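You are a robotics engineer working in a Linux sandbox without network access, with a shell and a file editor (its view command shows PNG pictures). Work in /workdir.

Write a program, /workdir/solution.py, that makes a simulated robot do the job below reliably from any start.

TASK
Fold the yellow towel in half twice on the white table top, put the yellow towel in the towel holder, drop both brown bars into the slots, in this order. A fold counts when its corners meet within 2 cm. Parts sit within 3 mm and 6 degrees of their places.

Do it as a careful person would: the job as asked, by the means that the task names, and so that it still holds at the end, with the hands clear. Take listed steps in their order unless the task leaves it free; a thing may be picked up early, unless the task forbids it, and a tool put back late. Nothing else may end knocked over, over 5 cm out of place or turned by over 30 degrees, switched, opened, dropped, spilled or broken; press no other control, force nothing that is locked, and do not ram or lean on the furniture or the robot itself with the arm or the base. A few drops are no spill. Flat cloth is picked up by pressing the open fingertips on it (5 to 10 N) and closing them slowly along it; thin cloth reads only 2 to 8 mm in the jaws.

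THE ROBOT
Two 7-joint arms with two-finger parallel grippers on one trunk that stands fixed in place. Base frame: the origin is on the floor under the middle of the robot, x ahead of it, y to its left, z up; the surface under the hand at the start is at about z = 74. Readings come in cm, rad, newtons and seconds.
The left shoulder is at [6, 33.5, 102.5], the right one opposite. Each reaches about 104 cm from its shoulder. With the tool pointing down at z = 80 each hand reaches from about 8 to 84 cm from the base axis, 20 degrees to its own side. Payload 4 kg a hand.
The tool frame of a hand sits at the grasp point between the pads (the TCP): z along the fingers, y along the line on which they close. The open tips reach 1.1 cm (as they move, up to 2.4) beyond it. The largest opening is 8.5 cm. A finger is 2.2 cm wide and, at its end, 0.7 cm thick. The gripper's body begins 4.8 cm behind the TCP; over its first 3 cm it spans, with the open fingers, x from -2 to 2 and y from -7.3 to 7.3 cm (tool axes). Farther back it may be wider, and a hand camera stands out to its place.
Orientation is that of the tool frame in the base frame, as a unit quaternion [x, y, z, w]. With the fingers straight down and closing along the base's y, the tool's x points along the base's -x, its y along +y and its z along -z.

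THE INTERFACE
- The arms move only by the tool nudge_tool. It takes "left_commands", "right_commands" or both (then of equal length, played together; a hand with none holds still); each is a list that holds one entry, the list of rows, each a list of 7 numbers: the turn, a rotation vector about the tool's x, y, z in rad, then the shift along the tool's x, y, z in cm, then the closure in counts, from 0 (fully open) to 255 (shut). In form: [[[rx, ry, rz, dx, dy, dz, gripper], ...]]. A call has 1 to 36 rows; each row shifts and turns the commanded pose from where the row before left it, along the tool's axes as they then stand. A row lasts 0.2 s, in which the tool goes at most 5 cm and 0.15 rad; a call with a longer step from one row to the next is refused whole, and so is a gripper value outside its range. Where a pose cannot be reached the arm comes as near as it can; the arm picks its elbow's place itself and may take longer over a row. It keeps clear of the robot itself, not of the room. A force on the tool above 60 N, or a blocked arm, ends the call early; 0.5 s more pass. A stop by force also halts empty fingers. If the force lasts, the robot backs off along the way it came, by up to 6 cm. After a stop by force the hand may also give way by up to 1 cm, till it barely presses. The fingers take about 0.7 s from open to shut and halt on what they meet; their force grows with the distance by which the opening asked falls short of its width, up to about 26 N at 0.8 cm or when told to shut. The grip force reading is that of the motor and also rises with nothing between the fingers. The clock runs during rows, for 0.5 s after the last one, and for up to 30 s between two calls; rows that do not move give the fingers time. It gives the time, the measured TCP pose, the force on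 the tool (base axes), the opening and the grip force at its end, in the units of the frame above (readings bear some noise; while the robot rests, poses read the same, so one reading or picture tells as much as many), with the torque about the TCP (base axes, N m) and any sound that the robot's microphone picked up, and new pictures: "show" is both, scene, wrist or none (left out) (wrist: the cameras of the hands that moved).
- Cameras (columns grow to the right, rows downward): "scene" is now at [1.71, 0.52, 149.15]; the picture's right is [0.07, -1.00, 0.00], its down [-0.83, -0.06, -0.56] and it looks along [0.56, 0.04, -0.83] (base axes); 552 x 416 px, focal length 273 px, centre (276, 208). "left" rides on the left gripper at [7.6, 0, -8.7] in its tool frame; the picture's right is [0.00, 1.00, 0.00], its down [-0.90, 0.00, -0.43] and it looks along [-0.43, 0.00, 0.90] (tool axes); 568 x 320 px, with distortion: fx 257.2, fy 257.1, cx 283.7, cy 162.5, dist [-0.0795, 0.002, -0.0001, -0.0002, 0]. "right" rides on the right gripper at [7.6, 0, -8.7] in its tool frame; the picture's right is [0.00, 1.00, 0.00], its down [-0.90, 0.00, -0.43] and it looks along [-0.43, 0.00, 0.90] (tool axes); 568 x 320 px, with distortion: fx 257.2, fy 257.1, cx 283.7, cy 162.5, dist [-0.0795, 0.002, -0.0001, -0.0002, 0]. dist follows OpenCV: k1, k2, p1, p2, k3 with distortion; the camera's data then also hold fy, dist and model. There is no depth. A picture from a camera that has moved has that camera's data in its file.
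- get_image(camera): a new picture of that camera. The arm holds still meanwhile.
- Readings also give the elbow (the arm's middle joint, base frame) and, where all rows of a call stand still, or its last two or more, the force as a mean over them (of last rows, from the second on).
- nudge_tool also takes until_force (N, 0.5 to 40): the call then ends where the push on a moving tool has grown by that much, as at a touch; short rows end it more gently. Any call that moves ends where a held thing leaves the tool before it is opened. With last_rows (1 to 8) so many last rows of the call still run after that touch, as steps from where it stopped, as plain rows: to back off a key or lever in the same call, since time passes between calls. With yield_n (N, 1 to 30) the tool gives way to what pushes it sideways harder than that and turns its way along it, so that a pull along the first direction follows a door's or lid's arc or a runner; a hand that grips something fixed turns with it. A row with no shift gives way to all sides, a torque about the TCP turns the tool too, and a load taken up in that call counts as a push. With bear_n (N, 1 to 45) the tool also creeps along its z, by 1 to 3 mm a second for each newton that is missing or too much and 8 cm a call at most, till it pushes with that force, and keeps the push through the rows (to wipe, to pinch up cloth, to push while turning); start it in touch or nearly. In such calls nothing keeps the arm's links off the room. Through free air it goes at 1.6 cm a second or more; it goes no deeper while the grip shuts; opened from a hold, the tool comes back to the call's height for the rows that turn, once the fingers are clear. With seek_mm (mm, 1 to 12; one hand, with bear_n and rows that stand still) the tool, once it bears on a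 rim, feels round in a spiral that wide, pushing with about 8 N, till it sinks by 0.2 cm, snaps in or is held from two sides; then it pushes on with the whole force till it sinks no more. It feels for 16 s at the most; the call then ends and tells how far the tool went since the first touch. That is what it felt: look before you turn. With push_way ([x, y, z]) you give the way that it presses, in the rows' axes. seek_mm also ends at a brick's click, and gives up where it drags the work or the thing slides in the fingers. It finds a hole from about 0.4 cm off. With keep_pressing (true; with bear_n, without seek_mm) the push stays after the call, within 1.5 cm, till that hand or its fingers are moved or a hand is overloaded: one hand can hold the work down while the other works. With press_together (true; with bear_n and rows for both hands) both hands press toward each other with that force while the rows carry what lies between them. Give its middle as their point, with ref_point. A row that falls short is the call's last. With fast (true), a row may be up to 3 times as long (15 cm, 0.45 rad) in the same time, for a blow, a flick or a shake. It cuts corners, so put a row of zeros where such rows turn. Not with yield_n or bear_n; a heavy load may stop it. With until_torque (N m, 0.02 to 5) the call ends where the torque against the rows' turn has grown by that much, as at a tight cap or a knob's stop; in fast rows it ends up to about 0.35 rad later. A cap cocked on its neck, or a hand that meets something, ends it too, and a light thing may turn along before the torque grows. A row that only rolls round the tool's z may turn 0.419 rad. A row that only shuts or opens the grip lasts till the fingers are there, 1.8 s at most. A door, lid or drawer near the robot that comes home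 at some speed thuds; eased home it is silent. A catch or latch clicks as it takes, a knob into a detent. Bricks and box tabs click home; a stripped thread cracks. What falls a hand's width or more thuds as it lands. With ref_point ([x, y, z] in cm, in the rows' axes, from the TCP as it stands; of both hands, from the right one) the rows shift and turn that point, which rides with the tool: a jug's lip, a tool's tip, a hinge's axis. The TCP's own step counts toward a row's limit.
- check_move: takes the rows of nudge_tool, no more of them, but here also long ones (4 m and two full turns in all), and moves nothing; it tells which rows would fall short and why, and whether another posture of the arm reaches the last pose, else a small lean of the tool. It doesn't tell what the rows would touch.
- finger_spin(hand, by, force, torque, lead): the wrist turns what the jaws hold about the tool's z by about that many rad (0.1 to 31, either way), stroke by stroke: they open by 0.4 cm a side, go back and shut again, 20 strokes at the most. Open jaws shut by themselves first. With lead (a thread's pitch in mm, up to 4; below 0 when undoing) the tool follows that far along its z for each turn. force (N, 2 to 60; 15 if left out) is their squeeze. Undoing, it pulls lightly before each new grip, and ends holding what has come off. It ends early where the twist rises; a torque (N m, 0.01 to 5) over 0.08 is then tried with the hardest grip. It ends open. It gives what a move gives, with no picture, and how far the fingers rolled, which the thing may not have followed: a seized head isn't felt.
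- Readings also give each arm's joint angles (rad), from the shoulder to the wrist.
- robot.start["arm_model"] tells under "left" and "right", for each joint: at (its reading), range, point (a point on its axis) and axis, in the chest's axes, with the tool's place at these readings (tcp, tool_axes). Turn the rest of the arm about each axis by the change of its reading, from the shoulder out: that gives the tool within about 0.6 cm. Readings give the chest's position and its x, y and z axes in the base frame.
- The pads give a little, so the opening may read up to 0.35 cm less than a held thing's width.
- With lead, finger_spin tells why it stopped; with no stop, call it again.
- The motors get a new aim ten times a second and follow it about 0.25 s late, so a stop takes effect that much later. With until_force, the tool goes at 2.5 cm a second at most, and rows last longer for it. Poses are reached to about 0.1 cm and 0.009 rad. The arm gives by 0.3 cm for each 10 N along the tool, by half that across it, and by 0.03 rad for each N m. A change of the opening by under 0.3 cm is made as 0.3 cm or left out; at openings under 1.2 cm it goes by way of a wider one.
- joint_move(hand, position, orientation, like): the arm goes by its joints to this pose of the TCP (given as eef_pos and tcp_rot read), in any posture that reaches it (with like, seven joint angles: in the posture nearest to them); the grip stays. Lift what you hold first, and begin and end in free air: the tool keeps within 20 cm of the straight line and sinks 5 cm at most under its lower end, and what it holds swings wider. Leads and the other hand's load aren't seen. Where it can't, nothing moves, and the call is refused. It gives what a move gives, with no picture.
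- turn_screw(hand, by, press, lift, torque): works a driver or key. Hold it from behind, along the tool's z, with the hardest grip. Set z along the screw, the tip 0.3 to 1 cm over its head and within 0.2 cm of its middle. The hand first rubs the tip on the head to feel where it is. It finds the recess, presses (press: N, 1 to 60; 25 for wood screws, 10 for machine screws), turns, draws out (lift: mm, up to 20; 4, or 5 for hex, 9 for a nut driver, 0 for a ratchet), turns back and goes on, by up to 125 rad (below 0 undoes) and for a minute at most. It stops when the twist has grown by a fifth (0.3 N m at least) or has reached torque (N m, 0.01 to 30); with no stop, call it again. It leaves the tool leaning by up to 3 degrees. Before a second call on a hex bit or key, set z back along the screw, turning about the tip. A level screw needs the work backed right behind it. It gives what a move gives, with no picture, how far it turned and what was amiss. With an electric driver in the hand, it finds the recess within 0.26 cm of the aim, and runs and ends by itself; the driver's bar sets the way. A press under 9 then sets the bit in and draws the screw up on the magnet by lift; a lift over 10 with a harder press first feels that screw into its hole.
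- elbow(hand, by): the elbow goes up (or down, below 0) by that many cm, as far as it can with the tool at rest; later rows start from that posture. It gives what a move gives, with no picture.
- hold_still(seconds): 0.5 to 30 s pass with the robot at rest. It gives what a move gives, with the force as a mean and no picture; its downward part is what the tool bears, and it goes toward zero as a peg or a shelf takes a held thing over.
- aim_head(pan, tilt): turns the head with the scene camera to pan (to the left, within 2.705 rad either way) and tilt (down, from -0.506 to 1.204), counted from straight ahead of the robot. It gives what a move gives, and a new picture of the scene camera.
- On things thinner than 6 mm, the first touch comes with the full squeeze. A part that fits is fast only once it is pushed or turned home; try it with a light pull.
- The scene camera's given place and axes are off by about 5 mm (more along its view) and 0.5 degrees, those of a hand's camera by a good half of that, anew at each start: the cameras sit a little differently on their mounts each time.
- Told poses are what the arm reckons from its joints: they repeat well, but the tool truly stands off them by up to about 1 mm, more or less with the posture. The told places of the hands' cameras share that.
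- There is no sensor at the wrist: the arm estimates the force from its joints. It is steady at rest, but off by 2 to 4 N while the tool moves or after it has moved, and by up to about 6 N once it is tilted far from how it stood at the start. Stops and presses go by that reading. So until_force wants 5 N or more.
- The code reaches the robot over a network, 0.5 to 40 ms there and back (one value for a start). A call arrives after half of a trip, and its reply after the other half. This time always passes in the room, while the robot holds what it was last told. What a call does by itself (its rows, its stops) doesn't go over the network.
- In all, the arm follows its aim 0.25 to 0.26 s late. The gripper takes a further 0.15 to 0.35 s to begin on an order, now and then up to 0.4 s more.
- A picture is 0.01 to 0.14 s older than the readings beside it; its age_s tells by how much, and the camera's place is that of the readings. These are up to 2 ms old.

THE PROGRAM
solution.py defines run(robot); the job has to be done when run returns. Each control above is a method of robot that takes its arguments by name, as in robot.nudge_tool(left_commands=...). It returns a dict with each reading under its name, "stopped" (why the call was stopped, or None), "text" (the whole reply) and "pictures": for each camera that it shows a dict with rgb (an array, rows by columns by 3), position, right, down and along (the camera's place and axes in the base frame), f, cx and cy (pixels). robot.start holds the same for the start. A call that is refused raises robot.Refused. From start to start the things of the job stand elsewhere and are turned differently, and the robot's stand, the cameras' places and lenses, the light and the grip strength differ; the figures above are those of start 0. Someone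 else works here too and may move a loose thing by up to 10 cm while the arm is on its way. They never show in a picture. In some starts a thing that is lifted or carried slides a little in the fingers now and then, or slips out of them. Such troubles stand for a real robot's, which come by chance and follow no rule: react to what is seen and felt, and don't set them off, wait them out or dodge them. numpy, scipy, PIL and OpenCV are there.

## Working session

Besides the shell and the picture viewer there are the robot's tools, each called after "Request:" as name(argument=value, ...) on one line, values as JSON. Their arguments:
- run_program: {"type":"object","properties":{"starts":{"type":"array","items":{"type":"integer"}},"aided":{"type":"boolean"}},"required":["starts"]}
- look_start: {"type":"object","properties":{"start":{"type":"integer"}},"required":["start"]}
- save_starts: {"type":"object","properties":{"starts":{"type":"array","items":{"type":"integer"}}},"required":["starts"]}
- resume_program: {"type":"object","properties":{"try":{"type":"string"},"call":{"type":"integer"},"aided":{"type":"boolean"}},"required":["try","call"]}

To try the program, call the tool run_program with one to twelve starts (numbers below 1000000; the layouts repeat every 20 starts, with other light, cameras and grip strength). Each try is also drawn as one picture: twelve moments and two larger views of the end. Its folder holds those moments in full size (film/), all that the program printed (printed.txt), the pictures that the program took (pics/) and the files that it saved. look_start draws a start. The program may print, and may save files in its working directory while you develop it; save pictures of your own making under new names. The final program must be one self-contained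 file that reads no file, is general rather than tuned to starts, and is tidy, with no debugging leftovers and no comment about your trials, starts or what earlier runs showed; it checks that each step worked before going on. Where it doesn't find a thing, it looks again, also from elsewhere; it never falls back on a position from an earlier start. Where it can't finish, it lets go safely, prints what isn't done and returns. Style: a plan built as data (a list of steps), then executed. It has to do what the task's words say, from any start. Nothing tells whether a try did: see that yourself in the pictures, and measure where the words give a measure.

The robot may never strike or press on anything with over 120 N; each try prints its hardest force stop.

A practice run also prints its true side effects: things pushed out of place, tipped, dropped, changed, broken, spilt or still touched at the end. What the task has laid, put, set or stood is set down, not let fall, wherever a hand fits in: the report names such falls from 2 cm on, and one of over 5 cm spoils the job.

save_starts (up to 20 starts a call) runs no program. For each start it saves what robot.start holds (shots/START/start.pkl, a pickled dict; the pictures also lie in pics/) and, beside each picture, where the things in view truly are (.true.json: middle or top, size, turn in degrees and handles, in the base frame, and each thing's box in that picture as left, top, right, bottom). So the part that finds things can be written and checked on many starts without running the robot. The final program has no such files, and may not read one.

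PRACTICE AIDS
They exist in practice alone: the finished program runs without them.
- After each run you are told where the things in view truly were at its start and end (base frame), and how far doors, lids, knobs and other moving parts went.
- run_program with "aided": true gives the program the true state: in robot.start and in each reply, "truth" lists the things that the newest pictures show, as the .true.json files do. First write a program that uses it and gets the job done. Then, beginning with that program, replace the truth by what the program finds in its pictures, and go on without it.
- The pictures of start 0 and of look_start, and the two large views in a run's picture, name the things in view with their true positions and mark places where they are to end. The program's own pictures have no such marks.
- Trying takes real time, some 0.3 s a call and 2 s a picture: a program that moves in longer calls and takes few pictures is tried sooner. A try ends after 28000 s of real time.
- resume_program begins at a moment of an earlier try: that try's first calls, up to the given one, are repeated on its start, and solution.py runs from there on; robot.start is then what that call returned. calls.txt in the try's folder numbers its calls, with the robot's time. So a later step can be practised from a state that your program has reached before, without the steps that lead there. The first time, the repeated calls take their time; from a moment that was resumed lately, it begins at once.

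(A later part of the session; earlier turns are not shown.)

Request:
run_program(starts=[220,221,222,223,224,225,226,227,228,229])

```text
start 220: the program ran to its end; ended at 531 s after 334 calls; force stops 0; side effects: none; picture: runs/110_start220/film.png
truly, at the start (base frame, cm): yellow towel middle [60.0, -1.5, 74.1], its own corners [[74.6, 19.3, 74.1], [45.4, 19.3, 74.1], [45.4, -22.1, 74.1], [74.7, -22.4, 74.1]], 99% lying open; white table top top [73.5, -21.5, 74.0], turned 90.0 degrees; towel holder top [59.0, 35.5, 74.8], turned 90.0 degrees; holder bar middle [58.5, -27.9, 75.0], turned -179.0 degrees; holder bar middle [60.3, -37.7, 75.0], turned 179.0 degrees; towel holder middle [59.0, 35.5, 77.0], turned -90.0 degrees; teal mailer left inner wall middle [53.5, -43.8, 74.1], turned to 0.0 degrees (shut 90.0, open 0.0); teal mailer left wall top middle [53.5, -46.7, 74.1], turned to 0.0 degrees (shut 90.0, open 0.0); teal mailer left outer wall middle [53.5, -49.7, 74.1], turned to -0.0 degrees (shut 90.0, open 0.0); teal mailer left front ear middle [45.6, -50.4, 74.1], turned to -0.0 degrees (shut 90.0, open 0.0); teal mailer left back ear middle [61.4, -50.4, 74.1], turned to 0.0 degrees (shut 90.0, open 0.0)
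truly, at the end (base frame, cm): yellow towel middle [59.1, 35.0, 75.6], its own corners [[49.1, 41.6, 75.4], [49.2, 41.5, 74.9], [49.4, 41.2, 75.1], [49.6, 41.6, 75.3]], 22% lying open; white table top top [73.5, -21.5, 74.0], turned 90.0 degrees; towel holder top [59.0, 35.6, 74.8], turned 90.0 degrees; holder bar middle [65.0, 35.7, 79.0], turned 90.0 degrees; holder bar middle [53.0, 35.5, 79.0], turned 90.0 degrees; teal mailer front wall middle [45.5, -61.0, 74.1], turned to 0.0 degrees (shut 90.0, open 0.0); teal mailer left front ear middle [45.6, -50.4, 74.1], turned to -0.0 degrees (shut 90.0, open 0.0); teal mailer right front ear middle [45.6, -71.6, 74.1], turned to -0.0 degrees (shut 90.0, open 0.0); teal mailer middle [53.5, -61.0, 74.1], turned -90.0 degrees; teal mailer left outer wall middle [53.5, -49.7, 74.1], turned to -0.0 degrees (shut 90.0, open 0.0); teal mailer left wall top middle [53.5, -46.7, 74.1], turned to 0.0 degrees (shut 90.0, open 0.0); teal mailer left inner wall middle [53.5, -43.8, 74.1], turned to 0.0 degrees (shut 90.0, open 0.0); teal mailer right outer wall middle [53.5, -72.2, 74.1], turned to -0.0 degrees (shut 90.0, open 0.0); teal mailer right wall top middle [53.5, -75.2, 74.1], turned to 0.0 degrees (shut 90.0, open 0.0); teal mailer back wall middle [61.6, -61.0, 74.1], turned to -0.0 degrees (shut 90.0, open 0.0); teal mailer left back ear middle [61.4, -50.4, 74.1], turned to 0.0 degrees (shut 90.0, open 0.0)
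truly, parts that move: teal mailer left inner wall turns from 90 (shut) to 0 (open) degrees: 0 at the start, 0 to 0 on the way, 0 at the end; teal mailer left wall top turns from 90 (shut) to 0 (open) degrees: 0 at the start, 0 to 0 on the way, 0 at the end; teal mailer left outer wall turns from 90 (shut) to 0 (open) degrees: -0 at the start, -0 to -0 on the way, -0 at the end; teal mailer left front ear turns from 90 (shut) to 0 (open) degrees: -0 at the start, -0 to -0 on the way, -0 at the end; teal mailer left back ear turns from 90 (shut) to 0 (open) degrees: 0 at the start, 0 to 0 on the way, 0 at the end; teal mailer front wall turns from 90 (shut) to 0 (open) degrees: 0 at the start, 0 to 0 on the way, 0 at the end; teal mailer right front ear turns from 90 (shut) to 0 (open) degrees: -0 at the start, -0 to -0 on the way, -0 at the end; teal mailer right outer wall turns from 90 (shut) to 0 (open) degrees: -0 at the start, -0 to -0 on the way, -0 at the end
set one bar into its slots: stopped in row 8 (left hand): the held thing left the tool; the commanded pose is now the measured one
set one bar into its slots: stopped in row 6 (left hand): the held thing left the tool; the commanded pose is now the measured one
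set one bar into its slots: stopped in row 5 (left hand): the held thing left the tool; the commanded pose is now the measured one
Done.

start 221: the program ran to its end; ended at 401 s after 238 calls; force stops 0; side effects: none; picture: runs/110_start221/film.png
truly, at the start (base frame, cm): yellow towel middle [43.3, -4.2, 74.1], its own corners [[56.6, 17.5, 74.1], [27.4, 15.6, 74.1], [30.0, -25.7, 74.1], [59.2, -24.1, 74.1]], 100% lying open; white table top top [53.5, -26.5, 74.0], turned 90.0 degrees; towel holder top [39.0, 30.5, 74.8], turned 90.0 degrees; holder bar middle [51.8, -33.0, 75.0], turned 176.0 degrees; holder bar middle [38.9, -39.4, 75.0], turned 176.0 degrees; teal mailer left inner wall middle [33.5, -48.8, 74.1], turned to 0.0 degrees (shut 90.0, open 0.0); towel holder middle [39.0, 30.5, 77.0], turned -90.0 degrees; teal mailer left wall top middle [33.5, -51.8, 74.1], turned to 0.0 degrees (shut 90.0, open 0.0); teal mailer left back ear middle [41.4, -55.4, 74.1], turned to 0.0 degrees (shut 90.0, open 0.0); teal mailer left lid wing middle [49.6, -56.6, 74.1], turned to 0.0 degrees (shut 90.0, open 0.0); teal mailer left outer wall middle [33.5, -54.7, 74.1], turned to -0.0 degrees (shut 90.0, open 0.0); teal mailer left front ear middle [25.6, -55.4, 74.1], turned to -0.0 degrees (shut 90.0, open 0.0)
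truly, at the end (base frame, cm): yellow towel middle [39.0, 30.0, 75.7], its own corners [[28.9, 36.2, 75.4], [29.0, 35.6, 74.9], [29.4, 36.1, 75.0], [29.0, 36.1, 75.2]], 21% lying open; white table top top [53.5, -26.5, 74.0], turned 90.0 degrees; towel holder top [39.0, 30.5, 74.8], turned 90.0 degrees; holder bar middle [44.9, 30.5, 79.0], turned 90.0 degrees; holder bar middle [33.0, 30.5, 79.0], turned 90.0 degrees; teal mailer left outer wall middle [33.5, -54.7, 74.1], turned to -0.0 degrees (shut 90.0, open 0.0); teal mailer left back ear middle [41.4, -55.4, 74.1], turned to 0.0 degrees (shut 90.0, open 0.0); teal mailer left wall top middle [33.5, -51.8, 74.1], turned to 0.0 degrees (shut 90.0, open 0.0); teal mailer middle [33.5, -66.0, 74.1], turned -90.0 degrees; teal mailer left inner wall middle [33.5, -48.8, 74.1], turned to 0.0 degrees (shut 90.0, open 0.0); teal mailer back wall middle [41.6, -66.0, 74.1], turned to -0.0 degrees (shut 90.0, open 0.0); teal mailer left front ear middle [25.6, -55.4, 74.1], turned to -0.0 degrees (shut 90.0, open 0.0); teal mailer front wall middle [25.5, -66.0, 74.1], turned to 0.0 degrees (shut 90.0, open 0.0); teal mailer left lid wing middle [49.6, -56.6, 74.1], turned to 0.0 degrees (shut 90.0, open 0.0); teal mailer lid middle [49.5, -66.0, 74.1], turned to -0.0 degrees (shut 90.0, open 0.0); teal mailer right back ear middle [41.4, -76.6, 74.1], turned to 0.0 degrees (shut 90.0, open 0.0)
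truly, parts that move: teal mailer left inner wall turns from 90 (shut) to 0 (open) degrees: 0 at the start, 0 to 0 on the way, 0 at the end; teal mailer left wall top turns from 90 (shut) to 0 (open) degrees: 0 at the start, 0 to 0 on the way, 0 at the end; teal mailer left back ear turns from 90 (shut) to 0 (open) degrees: 0 at the start, 0 to 0 on the way, 0 at the end; teal mailer left lid wing turns from 90 (shut) to 0 (open) degrees: 0 at the start, 0 to 0 on the way, 0 at the end; teal mailer left outer wall turns from 90 (shut) to 0 (open) degrees: -0 at the start, -0 to -0 on the way, -0 at the end; teal mailer left front ear turns from 90 (shut) to 0 (open) degrees: -0 at the start, -0 to -0 on the way, -0 at the end; teal mailer back wall turns from 90 (shut) to 0 (open) degrees: -0 at the start, -0 to -0 on the way, -0 at the end; teal mailer front wall turns from 90 (shut) to 0 (open) degrees: 0 at the start, 0 to 0 on the way, 0 at the end
set one bar into its slots: the bar is not in the fingers
Done.

start 222: the program ran to its end; ended at 383 s after 216 calls; force stops 0; side effects: none; picture: runs/110_start222/film.png
truly, at the start (base frame, cm): yellow towel middle [40.0, -1.5, 74.1], its own corners [[54.7, 19.3, 74.1], [25.4, 19.3, 74.1], [25.3, -22.1, 74.1], [54.6, -22.4, 74.1]], 99% lying open; white table top top [53.5, -21.5, 74.0], turned 90.0 degrees; towel holder top [39.0, 35.5, 74.8], turned 90.0 degrees; holder bar middle [54.0, -26.9, 75.0], turned -176.0 degrees; holder bar middle [37.5, -38.6, 75.0], turned 171.0 degrees; towel holder middle [39.0, 35.5, 77.0], turned -90.0 degrees; teal mailer left lid wing middle [49.6, -51.6, 74.1], turned to 0.0 degrees (shut 90.0, open 0.0); teal mailer left inner wall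 middle [33.5, -43.8, 74.1], turned to 0.0 degrees (shut 90.0, open 0.0); teal mailer left back ear middle [41.4, -50.4, 74.1], turned to 0.0 degrees (shut 90.0, open 0.0); teal mailer left wall top middle [33.5, -46.8, 74.1], turned to 0.0 degrees (shut 90.0, open 0.0); teal mailer left outer wall middle [33.5, -49.7, 74.1], turned to -0.0 degrees (shut 90.0, open 0.0); teal mailer tuck flap middle [57.0, -61.0, 74.1], turned to -0.0 degrees (shut 90.0, open 0.0); teal mailer lid middle [49.4, -61.0, 74.1], turned to -0.0 degrees (shut 90.0, open 0.0)
truly, at the end (base frame, cm): yellow towel middle [38.9, 35.0, 75.6], its own corners [[28.6, 41.1, 75.6], [28.9, 41.0, 74.9], [28.8, 40.9, 75.1], [28.5, 41.0, 75.3]], 22% lying open; white table top top [53.5, -21.5, 74.0], turned 90.0 degrees; towel holder top [39.0, 35.5, 74.8], turned 90.0 degrees; holder bar middle [45.1, 35.5, 79.0], turned 90.0 degrees; holder bar middle [33.1, 35.6, 79.0], turned 90.0 degrees; teal mailer middle [33.5, -60.9, 74.2], turned -90.0 degrees; teal mailer back wall middle [41.6, -60.9, 74.2], turned to 0.0 degrees (shut 90.0, open 0.0); teal mailer left outer wall middle [33.5, -49.7, 74.2], turned to 0.1 degrees (shut 90.0, open 0.0); teal mailer left back ear middle [41.4, -50.4, 74.2], turned to 0.0 degrees (shut 90.0, open 0.0); teal mailer front wall middle [25.5, -60.9, 74.2], turned to -0.0 degrees (shut 90.0, open 0.0); teal mailer left wall top middle [33.5, -46.7, 74.2], turned to -0.0 degrees (shut 90.0, open 0.0); teal mailer left front ear middle [25.6, -50.3, 74.2], turned to -0.0 degrees (shut 90.0, open 0.0); teal mailer lid middle [49.4, -61.0, 74.2], turned to 0.0 degrees (shut 90.0, open 0.0); teal mailer right outer wall middle [33.5, -72.2, 74.2], turned to -0.0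 degrees (shut 90.0, open 0.0); teal mailer left inner wall middle [33.5, -43.8, 74.2], turned to -0.1 degrees (shut 90.0, open 0.0); teal mailer right back ear middle [41.4, -71.5, 74.2], turned to 0.0 degrees (shut 90.0, open 0.0)
truly, parts that move: teal mailer left lid wing turns from 90 (shut) to 0 (open) degrees: 0 at the start, 0 to 0 on the way, 0 at the end; teal mailer left inner wall turns from 90 (shut) to 0 (open) degrees: 0 at the start, -0.1 to 0 on the way, -0.1 at the end; teal mailer left back ear turns from 90 (shut) to 0 (open) degrees: 0 at the start, 0 to 0 on the way, 0 at the end; teal mailer left wall top turns from 90 (shut) to 0 (open) degrees: 0 at the start, 0 to 0 on the way, -0 at the end; teal mailer left outer wall turns from 90 (shut) to 0 (open) degrees: -0 at the start, -0 to 0.1 on the way, 0.1 at the end; teal mailer tuck flap turns from 90 (shut) to 0 (open) degrees: -0 at the start, -0 to -0 on the way, -0 at the end; teal mailer lid turns from 90 (shut) to 0 (open) degrees: -0 at the start, -0 to -0 on the way, 0 at the end; teal mailer back wall turns from 90 (shut) to 0 (open) degrees: -0 at the start, -0 to -0 on the way, 0 at the end
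Done.

start 223: the program ran to its end; ended at 401 s after 228 calls; force stops 0; side effects: none; picture: runs/110_start223/film.png
truly, at the start (base frame, cm): yellow towel middle [60.8, 4.1, 74.1], its own corners [[71.4, 27.2, 74.1], [42.6, 21.8, 74.1], [50.2, -18.8, 74.1], [79.0, -13.8, 74.1]], 100% lying open; white table top top [68.5, -16.5, 74.0], turned 90.0 degrees; towel holder top [54.0, 40.5, 74.8], turned 90.0 degrees; holder bar middle [55.6, -24.0, 75.0], turned 179.0 degrees; holder bar middle [51.8, -32.0, 75.0], turned 176.0 degrees; towel holder middle [54.0, 40.5, 77.0], turned -90.0 degrees; teal mailer left inner wall middle [48.5, -38.8, 74.1], turned to 0.0 degrees (shut 90.0, open 0.0); teal mailer left wall top middle [48.5, -41.8, 74.1], turned to 0.0 degrees (shut 90.0, open 0.0); teal mailer left outer wall middle [48.5, -44.7, 74.1], turned to -0.0 degrees (shut 90.0, open 0.0); teal mailer left front ear middle [40.6, -45.4, 74.1], turned to -0.0 degrees (shut 90.0, open 0.0)
truly, at the end (base frame, cm): yellow towel middle [53.9, 40.3, 75.7], its own corners [[43.8, 45.9, 75.7], [43.3, 45.2, 74.9], [43.6, 45.6, 75.0], [43.8, 45.9, 75.2]], 21% lying open; white table top top [68.5, -16.5, 74.0], turned 90.0 degrees; towel holder top [54.0, 40.5, 74.8], turned 90.0 degrees; holder bar middle [60.0, 40.4, 79.0], turned 90.0 degrees; holder bar middle [48.0, 40.5, 79.0], turned 90.0 degrees; teal mailer front wall middle [40.5, -56.0, 74.1], turned to 0.0 degrees (shut 90.0, open 0.0); teal mailer right front ear middle [40.6, -66.6, 74.1], turned to -0.0 degrees (shut 90.0, open 0.0); teal mailer middle [48.5, -56.0, 74.1], turned -90.0 degrees; teal mailer left front ear middle [40.6, -45.4, 74.1], turned to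 -0.0 degrees (shut 90.0, open 0.0); teal mailer right outer wall middle [48.5, -67.3, 74.1], turned to -0.0 degrees (shut 90.0, open 0.0); teal mailer right wall top middle [48.5, -70.2, 74.1], turned to 0.0 degrees (shut 90.0, open 0.0); teal mailer left outer wall middle [48.5, -44.7, 74.1], turned to -0.0 degrees (shut 90.0, open 0.0); teal mailer right inner wall middle [48.5, -73.2, 74.1], turned to 0.0 degrees (shut 90.0, open 0.0); teal mailer left wall top middle [48.5, -41.8, 74.1], turned to 0.0 degrees (shut 90.0, open 0.0); teal mailer back wall middle [56.6, -56.0, 74.1], turned to -0.0 degrees (shut 90.0, open 0.0); teal mailer right back ear middle [56.4, -66.6, 74.1], turned to 0.0 degrees (shut 90.0, open 0.0)
truly, parts that move: teal mailer left inner wall turns from 90 (shut) to 0 (open) degrees: 0 at the start, 0 to 0 on the way, 0 at the end; teal mailer left wall top turns from 90 (shut) to 0 (open) degrees: 0 at the start, 0 to 0 on the way, 0 at the end; teal mailer left outer wall turns from 90 (shut) to 0 (open) degrees: -0 at the start, -0 to -0 on the way, -0 at the end; teal mailer left front ear turns from 90 (shut) to 0 (open) degrees: -0 at the start, -0 to -0 on the way, -0 at the end; teal mailer front wall turns from 90 (shut) to 0 (open) degrees: 0 at the start, 0 to 0 on the way, 0 at the end; teal mailer right front ear turns from 90 (shut) to 0 (open) degrees: -0 at the start, -0 to -0 on the way, -0 at the end; teal mailer right outer wall turns from 90 (shut) to 0 (open) degrees: -0 at the start, -0 to -0 on the way, -0 at the end; teal mailer right wall top turns from 90 (shut) to 0 (open) degrees: 0 at the start, 0 to 0 on the way, 0 at the end
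set one bar into its slots: the fingers met something
Done.

start 224: the program ran to its end; ended at 425 s after 260 calls; force stops 0; side effects: none; picture: runs/110_start224/film.png
truly, at the start (base frame, cm): yellow towel middle [45.0, -6.5, 74.1], its own corners [[59.6, 14.3, 74.1], [30.4, 14.3, 74.1], [30.4, -27.1, 74.1], [59.7, -27.4, 74.1]], 99% lying open; white table top top [58.5, -26.5, 74.0], turned 90.0 degrees; towel holder top [44.0, 30.5, 74.8], turned 90.0 degrees; holder bar middle [41.3, -28.9, 75.0], turned 180.0 degrees; holder bar middle [40.6, -39.2, 75.0], turned 151.0 degrees; towel holder middle [44.0, 30.5, 77.0], turned -90.0 degrees; teal mailer left inner wall middle [38.5, -48.8, 74.1], turned to 0.0 degrees (shut 90.0, open 0.0); teal mailer left wall top middle [38.5, -51.7, 74.1], turned to 0.0 degrees (shut 90.0, open 0.0)
truly, at the end (base frame, cm): yellow towel middle [44.0, 29.8, 75.6], its own corners [[33.6, 36.1, 75.4], [34.2, 36.3, 74.9], [34.3, 36.3, 75.1], [34.4, 36.4, 75.2]], 22% lying open; white table top top [58.5, -26.5, 74.0], turned 90.0 degrees; towel holder top [44.0, 30.5, 74.8], turned 90.0 degrees; holder bar middle [50.0, 30.5, 79.0], turned 90.0 degrees; holder bar middle [38.1, 30.7, 79.0], turned 90.0 degrees; teal mailer left outer wall middle [38.5, -54.7, 74.1], turned to -0.0 degrees (shut 90.0, open 0.0); teal mailer left front ear middle [30.6, -55.4, 74.1], turned to -0.0 degrees (shut 90.0, open 0.0); teal mailer left wall top middle [38.5, -51.7, 74.1], turned to 0.0 degrees (shut 90.0, open 0.0); teal mailer middle [38.5, -66.0, 74.1], turned -90.0 degrees; teal mailer left inner wall middle [38.5, -48.8, 74.1], turned to 0.0 degrees (shut 90.0, open 0.0); teal mailer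 front wall middle [30.5, -66.0, 74.1], turned to 0.0 degrees (shut 90.0, open 0.0); teal mailer left back ear middle [46.4, -55.4, 74.1], turned to 0.0 degrees (shut 90.0, open 0.0); teal mailer back wall middle [46.6, -66.0, 74.1], turned to -0.0 degrees (shut 90.0, open 0.0); teal mailer left lid wing middle [54.6, -56.6, 74.1], turned to 0.0 degrees (shut 90.0, open 0.0); teal mailer right front ear middle [30.6, -76.6, 74.1], turned to -0.0 degrees (shut 90.0, open 0.0); teal mailer right outer wall middle [38.5, -77.2, 74.1], turned to -0.0 degrees (shut 90.0, open 0.0)
truly, parts that move: teal mailer left inner wall turns from 90 (shut) to 0 (open) degrees: 0 at the start, 0 to 0 on the way, 0 at the end; teal mailer left wall top turns from 90 (shut) to 0 (open) degrees: 0 at the start, 0 to 0 on the way, 0 at the end; teal mailer left outer wall turns from 90 (shut) to 0 (open) degrees: -0 at the start, -0 to -0 on the way, -0 at the end; teal mailer left front ear turns from 90 (shut) to 0 (open) degrees: -0 at the start, -0 to -0 on the way, -0 at the end; teal mailer front wall turns from 90 (shut) to 0 (open) degrees: 0 at the start, 0 to 0 on the way, 0 at the end; teal mailer left back ear turns from 90 (shut) to 0 (open) degrees: 0 at the start, 0 to 0 on the way, 0 at the end; teal mailer back wall turns from 90 (shut) to 0 (open) degrees: -0 at the start, -0 to -0 on the way, -0 at the end; teal mailer left lid wing turns from 90 (shut) to 0 (open) degrees: 0 at the start, 0 to 0 on the way, 0 at the end
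set one bar into its slots: the fingers met something
set one bar into its slots: stopped in row 6 (left hand): the held thing left the tool; the commanded pose is now the measured one
Done.

start 225: the program ran to its end; ended at 423 s after 253 calls; force stops 0; side effects: none; picture: runs/110_start225/film.png
truly, at the start (base frame, cm): yellow towel middle [50.0, 3.5, 74.1], its own corners [[64.7, 24.3, 74.1], [35.4, 24.3, 74.1], [35.3, -17.1, 74.1], [64.6, -17.4, 74.1]], 99% lying open; white table top top [63.5, -16.5, 74.0], turned 90.0 degrees; towel holder top [49.0, 40.5, 74.8], turned 90.0 degrees; holder bar middle [42.3, -20.3, 75.0], turned -175.0 degrees; holder bar middle [54.1, -27.4, 75.0], turned -167.0 degrees; towel holder middle [49.0, 40.5, 77.0], turned -90.0 degrees; teal mailer left inner wall middle [43.5, -38.8, 74.1], turned to 0.0 degrees (shut 90.0, open 0.0); teal mailer left wall top middle [43.5, -41.8, 74.1], turned to 0.0 degrees (shut 90.0, open 0.0); teal mailer left back ear middle [51.4, -45.4, 74.1], turned to 0.0 degrees (shut 90.0, open 0.0); teal mailer left outer wall middle [43.5, -44.7, 74.1], turned to -0.0 degrees (shut 90.0, open 0.0); teal mailer left lid wing middle [59.6, -46.6, 74.1], turned to 0.0 degrees (shut 90.0, open 0.0)
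truly, at the end (base frame, cm): yellow towel middle [48.5, 40.1, 75.6], its own corners [[38.3, 45.9, 75.9], [38.3, 45.9, 74.9], [38.5, 45.7, 75.1], [38.4, 45.9, 75.3]], 22% lying open; white table top top [63.5, -16.5, 74.0], turned 90.0 degrees; towel holder top [49.0, 40.5, 74.8], turned 90.0 degrees; holder bar middle [55.0, 40.4, 79.0], turned 90.0 degrees; holder bar middle [43.0, 40.5, 79.0], turned -90.0 degrees; teal mailer front wall middle [35.5, -56.0, 74.1], turned to 0.0 degrees (shut 90.0, open 0.0); teal mailer middle [43.5, -56.0, 74.1], turned -90.0 degrees; teal mailer right front ear middle [35.6, -66.6, 74.1], turned to -0.0 degrees (shut 90.0, open 0.0); teal mailer right outer wall middle [43.5, -67.3, 74.1], turned to -0.0 degrees (shut 90.0, open 0.0); teal mailer left front ear middle [35.6, -45.4, 74.1], turned to -0.0 degrees (shut 90.0, open 0.0); teal mailer right wall top middle [43.5, -70.2, 74.1], turned to 0.0 degrees (shut 90.0, open 0.0); teal mailer left outer wall middle [43.5, -44.7, 74.1], turned to -0.0 degrees (shut 90.0, open 0.0); teal mailer back wall middle [51.6, -56.0, 74.1], turned to -0.0 degrees (shut 90.0, open 0.0); teal mailer right inner wall middle [43.5, -73.2, 74.1], turned to 0.0 degrees (shut 90.0, open 0.0); teal mailer right back ear middle [51.4, -66.6, 74.1], turned to 0.0 degrees (shut 90.0, open 0.0); teal mailer left wall top middle [43.5, -41.8, 74.1], turned to 0.0 degrees (shut 90.0, open 0.0)
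truly, parts that move: teal mailer left inner wall turns from 90 (shut) to 0 (open) degrees: 0 at the start, 0 to 0 on the way, 0 at the end; teal mailer left wall top turns from 90 (shut) to 0 (open) degrees: 0 at the start, 0 to 0 on the way, 0 at the end; teal mailer left back ear turns from 90 (shut) to 0 (open) degrees: 0 at the start, 0 to 0 on the way, 0 at the end; teal mailer left outer wall turns from 90 (shut) to 0 (open) degrees: -0 at the start, -0 to -0 on the way, -0 at the end; teal mailer left lid wing turns from 90 (shut) to 0 (open) degrees: 0 at the start, 0 to 0 on the way, 0 at the end; teal mailer front wall turns from 90 (shut) to 0 (open) degrees: 0 at the start, 0 to 0 on the way, 0 at the end; teal mailer right front ear turns from 90 (shut) to 0 (open) degrees: -0 at the start, -0 to -0 on the way, -0 at the end; teal mailer right outer wall turns from 90 (shut) to 0 (open) degrees: -0 at the start, -0 to -0 on the way, -0 at the end
set the other bar into its slots: stopped in row 6 (right hand): the held thing left the tool; the commanded pose is now the measured one
Done.

start 226: the program ran to its end; ended at 620 s after 385 calls; force stops 0; side effects: none; picture: runs/110_start226/film.png
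truly, at the start (base frame, cm): yellow towel middle [50.0, -1.5, 74.1], its own corners [[64.6, 19.3, 74.1], [35.4, 19.3, 74.1], [35.4, -22.1, 74.1], [64.7, -22.4, 74.1]], 99% lying open; white table top top [63.5, -21.5, 74.0], turned 90.0 degrees; towel holder top [49.0, 35.5, 74.8], turned 90.0 degrees; holder bar middle [43.8, -25.8, 75.0], turned 174.0 degrees; holder bar middle [51.7, -37.3, 75.0], turned 157.0 degrees; towel holder middle [49.0, 35.5, 77.0], turned -90.0 degrees; teal mailer left inner wall middle [43.5, -43.8, 74.1], turned to 0.0 degrees (shut 90.0, open 0.0); teal mailer left wall top middle [43.5, -46.7, 74.1], turned to 0.0 degrees (shut 90.0, open 0.0); teal mailer left back ear middle [51.4, -50.4, 74.1], turned to 0.0 degrees (shut 90.0, open 0.0); teal mailer left outer wall middle [43.5, -49.7, 74.1], turned to -0.0 degrees (shut 90.0, open 0.0); teal mailer left lid wing middle [59.6, -51.6, 74.1], turned to 0.0 degrees (shut 90.0, open 0.0); teal mailer left front ear middle [35.6, -50.4, 74.1], turned to -0.0 degrees (shut 90.0, open 0.0)
truly, at the end (base frame, cm): yellow towel middle [49.1, 35.3, 75.7], its own corners [[38.2, 40.6, 75.4], [39.2, 40.9, 74.9], [39.3, 41.0, 75.1], [39.3, 41.2, 75.2]], 21% lying open; white table top top [63.5, -21.5, 74.0], turned 90.0 degrees; towel holder top [49.0, 35.5, 74.8], turned 90.0 degrees; holder bar middle [54.9, 35.5, 79.0], turned 90.0 degrees; holder bar middle [42.9, 35.4, 79.0], turned 90.0 degrees; teal mailer front wall middle [35.5, -61.0, 74.1], turned to 0.0 degrees (shut 90.0, open 0.0); teal mailer left front ear middle [35.6, -50.4, 74.1], turned to -0.0 degrees (shut 90.0, open 0.0); teal mailer middle [43.5, -61.0, 74.1], turned -90.0 degrees; teal mailer left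 outer wall middle [43.5, -49.7, 74.1], turned to -0.0 degrees (shut 90.0, open 0.0); teal mailer left wall top middle [43.5, -46.7, 74.1], turned to 0.0 degrees (shut 90.0, open 0.0); teal mailer right front ear middle [35.6, -71.6, 74.1], turned to -0.0 degrees (shut 90.0, open 0.0); teal mailer back wall middle [51.6, -61.0, 74.1], turned to -0.0 degrees (shut 90.0, open 0.0); teal mailer right outer wall middle [43.5, -72.2, 74.1], turned to -0.0 degrees (shut 90.0, open 0.0); teal mailer left inner wall middle [43.5, -43.8, 74.1], turned to 0.0 degrees (shut 90.0, open 0.0); teal mailer left back ear middle [51.4, -50.4, 74.1], turned to 0.0 degrees (shut 90.0, open 0.0); teal mailer right wall top middle [43.5, -75.2, 74.1], turned to 0.0 degrees (shut 90.0, open 0.0)
truly, parts that move: teal mailer left inner wall turns from 90 (shut) to 0 (open) degrees: 0 at the start, 0 to 0 on the way, 0 at the end; teal mailer left wall top turns from 90 (shut) to 0 (open) degrees: 0 at the start, 0 to 0 on the way, 0 at the end; teal mailer left back ear turns from 90 (shut) to 0 (open) degrees: 0 at the start, 0 to 0 on the way, 0 at the end; teal mailer left outer wall turns from 90 (shut) to 0 (open) degrees: -0 at the start, -0 to -0 on the way, -0 at the end; teal mailer left lid wing turns from 90 (shut) to 0 (open) degrees: 0 at the start, 0 to 0 on the way, 0 at the end; teal mailer left front ear turns from 90 (shut) to 0 (open) degrees: -0 at the start, -0 to -0 on the way, -0 at the end; teal mailer front wall turns from 90 (shut) to 0 (open) degrees: 0 at the start, 0 to 0 on the way, 0 at the end; teal mailer right front ear turns from 90 (shut) to 0 (open) degrees: -0 at the start, -0 to -0 on the way, -0 at the end
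set one bar into its slots: stopped in row 16 (right hand): the held thing left the tool; the commanded pose is now the measured one
set the other bar into its slots: stopped in row 5 (left hand): the held thing left the tool; the commanded pose is now the measured one
set the other bar into its slots: stopped in row 5 (left hand): the held thing left the tool; the commanded pose is now the measured one
set the other bar into its slots: stopped in row 4 (left hand): the held thing left the tool; the commanded pose is now the measured one
set the other bar into its slots: stopped in row 3 (left hand): the held thing left the tool; the commanded pose is now the measured one
Done.

start 227: the program ran to its end; ended at 405 s after 233 calls; force stops 0; side effects: none; picture: runs/110_start227/film.png
truly, at the start (base frame, cm): yellow towel middle [53.7, -10.5, 74.1], its own corners [[68.9, 9.9, 74.1], [39.7, 10.7, 74.1], [38.4, -30.7, 74.1], [67.7, -31.8, 74.1]], 100% lying open; white table top top [68.5, -31.5, 74.0], turned 90.0 degrees; towel holder top [54.0, 25.5, 74.8], turned 90.0 degrees; holder bar middle [57.7, -40.4, 75.0], turned -177.0 degrees; holder bar middle [55.8, -47.4, 75.0], turned -11.0 degrees; teal mailer left inner wall middle [48.5, -53.8, 74.1], turned to 0.0 degrees (shut 90.0, open 0.0); teal mailer left wall top middle [48.5, -56.7, 74.1], turned to 0.0 degrees (shut 90.0, open 0.0); towel holder middle [54.0, 25.5, 77.0], turned -90.0 degrees; teal mailer left outer wall middle [48.5, -59.7, 74.1], turned to -0.0 degrees (shut 90.0, open 0.0); teal mailer left back ear middle [56.4, -60.4, 74.1], turned to 0.0 degrees (shut 90.0, open 0.0); teal mailer left front ear middle [40.6, -60.4, 74.1], turned to -0.0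 degrees (shut 90.0, open 0.0); teal mailer left lid wing middle [64.6, -61.6, 74.1], turned to 0.0 degrees (shut 90.0, open 0.0); teal mailer middle [48.5, -71.0, 74.1], turned -90.0 degrees; teal mailer back wall middle [56.6, -71.0, 74.1], turned to -0.0 degrees (shut 90.0, open 0.0); teal mailer front wall middle [40.5, -71.0, 74.1], turned to 0.0 degrees (shut 90.0, open 0.0); teal mailer lid middle [64.5, -71.0, 74.1], turned to -0.0 degrees (shut 90.0, open 0.0)
truly, at the end (base frame, cm): yellow towel middle [54.4, 25.4, 75.6], its own corners [[44.2, 31.4, 75.8], [44.3, 31.3, 74.9], [44.5, 31.3, 75.1], [44.6, 31.4, 75.4]], 22% lying open; white table top top [68.5, -31.5, 74.0], turned 90.0 degrees; towel holder top [54.0, 25.5, 74.8], turned 90.0 degrees; holder bar middle [60.0, 25.4, 79.0], turned 90.0 degrees; holder bar middle [48.0, 25.5, 79.0], turned -90.0 degrees; teal mailer left front ear middle [40.6, -60.4, 74.1], turned to -0.0 degrees (shut 90.0, open 0.0); teal mailer left wall top middle [48.5, -56.7, 74.1], turned to 0.0 degrees (shut 90.0, open 0.0); teal mailer left outer wall middle [48.5, -59.7, 74.1], turned to -0.0 degrees (shut 90.0, open 0.0); teal mailer left inner wall middle [48.5, -53.8, 74.1], turned to 0.0 degrees (shut 90.0, open 0.0); teal mailer front wall middle [40.5, -71.0, 74.1], turned to 0.0 degrees (shut 90.0, open 0.0); teal mailer middle [48.5, -71.0, 74.1], turned -90.0 degrees; teal mailer left back ear middle [56.4, -60.4, 74.1], turned to 0.0 degrees (shut 90.0, open 0.0); teal mailer right front ear middle [40.6, -81.6, 74.1], turned to -0.0 degrees (shut 90.0, open 0.0); teal mailer back wall middle [56.6, -71.0, 74.1], turned to -0.0 degrees (shut 90.0, open 0.0); teal mailer right outer wall middle [48.5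, -82.2, 74.1], turned to -0.0 degrees (shut 90.0, open 0.0); teal mailer left lid wing middle [64.6, -61.6, 74.1], turned to 0.0 degrees (shut 90.0, open 0.0)
truly, parts that move: teal mailer left inner wall turns from 90 (shut) to 0 (open) degrees: 0 at the start, 0 to 0 on the way, 0 at the end; teal mailer left wall top turns from 90 (shut) to 0 (open) degrees: 0 at the start, 0 to 0 on the way, 0 at the end; teal mailer left outer wall turns from 90 (shut) to 0 (open) degrees: -0 at the start, -0 to -0 on the way, -0 at the end; teal mailer left back ear turns from 90 (shut) to 0 (open) degrees: 0 at the start, 0 to 0 on the way, 0 at the end; teal mailer left front ear turns from 90 (shut) to 0 (open) degrees: -0 at the start, -0 to -0 on the way, -0 at the end; teal mailer left lid wing turns from 90 (shut) to 0 (open) degrees: 0 at the start, 0 to 0 on the way, 0 at the end; teal mailer back wall turns from 90 (shut) to 0 (open) degrees: -0 at the start, -0 to -0 on the way, -0 at the end; teal mailer front wall turns from 90 (shut) to 0 (open) degrees: 0 at the start, 0 to 0 on the way, 0 at the end
set the other bar into its slots: the bar is not in the fingers
Done.

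start 228: the program ran to its end; ended at 414 s after 236 calls; force stops 0; side effects: none; picture: runs/110_start228/film.png
truly, at the start (base frame, cm): yellow towel middle [45.0, -6.5, 74.1], its own corners [[59.6, 14.3, 74.1], [30.4, 14.3, 74.1], [30.4, -27.1, 74.1], [59.7, -27.4, 74.1]], 99% lying open; white table top top [58.5, -26.5, 74.0], turned 90.0 degrees; towel holder top [44.0, 30.5, 74.8], turned 90.0 degrees; holder bar middle [45.9, -32.8, 75.0], turned 1.0 degrees; holder bar middle [51.3, -44.0, 75.0], turned 168.0 degrees; towel holder middle [44.0, 30.5, 77.0], turned -90.0 degrees; teal mailer left inner wall middle [38.5, -48.8, 74.1], turned to 0.0 degrees (shut 90.0, open 0.0); teal mailer left back ear middle [46.4, -55.4, 74.1], turned to 0.0 degrees (shut 90.0, open 0.0); teal mailer left wall top middle [38.5, -51.7, 74.1], turned to 0.0 degrees (shut 90.0, open 0.0); teal mailer left lid wing middle [54.6, -56.6, 74.1], turned to 0.0 degrees (shut 90.0, open 0.0); teal mailer left outer wall middle [38.5, -54.7, 74.1], turned to -0.0 degrees (shut 90.0, open 0.0); teal mailer left front ear middle [30.6, -55.4, 74.1], turned to -0.0 degrees (shut 90.0, open 0.0); teal mailer lid middle [54.5, -66.0, 74.1], turned to -0.0 degrees (shut 90.0, open 0.0); teal mailer back wall middle [46.6, -66.0, 74.1], turned to -0.0 degrees (shut 90.0, open 0.0); teal mailer tuck flap middle [62.0, -66.0, 74.1], turned to -0.0 degrees (shut 90.0, open 0.0); teal mailer middle [38.5, -66.0, 74.1], turned -90.0 degrees
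truly, at the end (base frame, cm): yellow towel middle [44.3, 30.0, 75.8], its own corners [[33.4, 35.1, 75.4], [34.1, 35.8, 74.9], [34.4, 35.7, 75.1], [34.5, 35.7, 75.3]], 21% lying open; white table top top [58.5, -26.5, 74.0], turned 90.0 degrees; towel holder top [44.0, 30.5, 74.8], turned 90.0 degrees; holder bar middle [50.0, 30.5, 79.0], turned -90.0 degrees; holder bar middle [38.0, 30.5, 79.0], turned 90.0 degrees; teal mailer left outer wall middle [38.5, -54.7, 74.1], turned to -0.0 degrees (shut 90.0, open 0.0); teal mailer left front ear middle [30.6, -55.4, 74.1], turned to -0.0 degrees (shut 90.0, open 0.0); teal mailer left wall top middle [38.5, -51.7, 74.1], turned to 0.0 degrees (shut 90.0, open 0.0); teal mailer middle [38.5, -66.0, 74.1], turned -90.0 degrees; teal mailer left inner wall middle [38.5, -48.8, 74.1], turned to 0.0 degrees (shut 90.0, open 0.0); teal mailer front wall middle [30.5, -66.0, 74.1], turned to 0.0 degrees (shut 90.0, open 0.0); teal mailer left back ear middle [46.4, -55.4, 74.1], turned to 0.0 degrees (shut 90.0, open 0.0); teal mailer back wall middle [46.6, -66.0, 74.1], turned to -0.0 degrees (shut 90.0, open 0.0); teal mailer left lid wing middle [54.6, -56.6, 74.1], turned to 0.0 degrees (shut 90.0, open 0.0); teal mailer right front ear middle [30.6, -76.6, 74.1], turned to -0.0 degrees (shut 90.0, open 0.0); teal mailer right outer wall middle [38.5, -77.2, 74.1], turned to -0.0 degrees (shut 90.0, open 0.0)
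truly, parts that move: teal mailer left inner wall turns from 90 (shut) to 0 (open) degrees: 0 at the start, 0 to 0 on the way, 0 at the end; teal mailer left back ear turns from 90 (shut) to 0 (open) degrees: 0 at the start, 0 to 0 on the way, 0 at the end; teal mailer left wall top turns from 90 (shut) to 0 (open) degrees: 0 at the start, 0 to 0 on the way, 0 at the end; teal mailer left lid wing turns from 90 (shut) to 0 (open) degrees: 0 at the start, 0 to 0 on the way, 0 at the end; teal mailer left outer wall turns from 90 (shut) to 0 (open) degrees: -0 at the start, -0 to -0 on the way, -0 at the end; teal mailer left front ear turns from 90 (shut) to 0 (open) degrees: -0 at the start, -0 to -0 on the way, -0 at the end; teal mailer lid turns from 90 (shut) to 0 (open) degrees: -0 at the start, -0 to -0 on the way, -0 at the end; teal mailer back wall turns from 90 (shut) to 0 (open) degrees: -0 at the start, -0 to -0 on the way, -0 at the end
set one bar into its slots: stopped in row 7 (right hand): the held thing left the tool; the commanded pose is now the measured one
Done.

start 229: the program ran to its end; ended at 383 s after 206 calls; force stops 0; side effects: none; picture: runs/110_start229/film.png
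truly, at the start (base frame, cm): yellow towel middle [43.0, -4.9, 74.1], its own corners [[57.6, 16.0, 74.1], [28.3, 15.8, 74.1], [28.4, -25.6, 74.1], [57.7, -25.7, 74.1]], 99% lying open; white table top top [58.5, -26.5, 74.0], turned 90.0 degrees; towel holder top [44.0, 30.5, 74.8], turned 90.0 degrees; holder bar middle [38.5, -34.3, 75.0], turned -172.0 degrees; holder bar middle [43.5, -41.4, 75.0], turned -4.0 degrees; towel holder middle [44.0, 30.5, 77.0], turned -90.0 degrees; teal mailer left inner wall middle [38.5, -48.8, 74.1], turned to 0.0 degrees (shut 90.0, open 0.0); teal mailer left wall top middle [38.5, -51.7, 74.1], turned to 0.0 degrees (shut 90.0, open 0.0); teal mailer left back ear middle [46.4, -55.4, 74.1], turned to 0.0 degrees (shut 90.0, open 0.0); teal mailer left outer wall middle [38.5, -54.7, 74.1], turned to -0.0 degrees (shut 90.0, open 0.0); teal mailer left lid wing middle [54.6, -56.6, 74.1], turned to 0.0 degrees (shut 90.0, open 0.0); teal mailer left front ear middle [30.6, -55.4, 74.1], turned to -0.0 degrees (shut 90.0, open 0.0)
truly, at the end (base frame, cm): yellow towel middle [44.2, 30.0, 75.8], its own corners [[34.0, 36.2, 75.2], [35.5, 35.8, 74.9], [34.4, 36.1, 74.9], [34.6, 36.4, 75.1]], 21% lying open; white table top top [58.5, -26.5, 74.0], turned 90.0 degrees; towel holder top [44.0, 30.5, 74.8], turned 90.0 degrees; holder bar middle [50.0, 30.5, 79.0], turned 90.0 degrees; holder bar middle [37.9, 30.5, 79.0], turned -90.0 degrees; teal mailer left outer wall middle [38.5, -54.7, 74.1], turned to -0.0 degrees (shut 90.0, open 0.0); teal mailer left front ear middle [30.6, -55.4, 74.1], turned to -0.0 degrees (shut 90.0, open 0.0); teal mailer left wall top middle [38.5, -51.7, 74.1], turned to 0.0 degrees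 (shut 90.0, open 0.0); teal mailer middle [38.5, -66.0, 74.1], turned -90.0 degrees; teal mailer left inner wall middle [38.5, -48.8, 74.1], turned to 0.0 degrees (shut 90.0, open 0.0); teal mailer front wall middle [30.5, -66.0, 74.1], turned to 0.0 degrees (shut 90.0, open 0.0); teal mailer left back ear middle [46.4, -55.4, 74.1], turned to 0.0 degrees (shut 90.0, open 0.0); teal mailer back wall middle [46.6, -66.0, 74.1], turned to -0.0 degrees (shut 90.0, open 0.0); teal mailer left lid wing middle [54.6, -56.6, 74.1], turned to 0.0 degrees (shut 90.0, open 0.0); teal mailer right front ear middle [30.6, -76.6, 74.1], turned to -0.0 degrees (shut 90.0, open 0.0); teal mailer right outer wall middle [38.5, -77.2, 74.1], turned to -0.0 degrees (shut 90.0, open 0.0)
truly, parts that move: teal mailer left inner wall turns from 90 (shut) to 0 (open) degrees: 0 at the start, 0 to 0 on the way, 0 at the end; teal mailer left wall top turns from 90 (shut) to 0 (open) degrees: 0 at the start, 0 to 0 on the way, 0 at the end; teal mailer left back ear turns from 90 (shut) to 0 (open) degrees: 0 at the start, 0 to 0 on the way, 0 at the end; teal mailer left outer wall turns from 90 (shut) to 0 (open) degrees: -0 at the start, -0 to -0 on the way, -0 at the end; teal mailer left lid wing turns from 90 (shut) to 0 (open) degrees: 0 at the start, 0 to 0 on the way, 0 at the end; teal mailer left front ear turns from 90 (shut) to 0 (open) degrees: -0 at the start, -0 to -0 on the way, -0 at the end; teal mailer front wall turns from 90 (shut) to 0 (open) degrees: 0 at the start, 0 to 0 on the way, 0 at the end; teal mailer back wall turns from 90 (shut) to 0 (open) degrees: -0 at the start, -0 to -0 on the way, -0 at the end
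Done.
```

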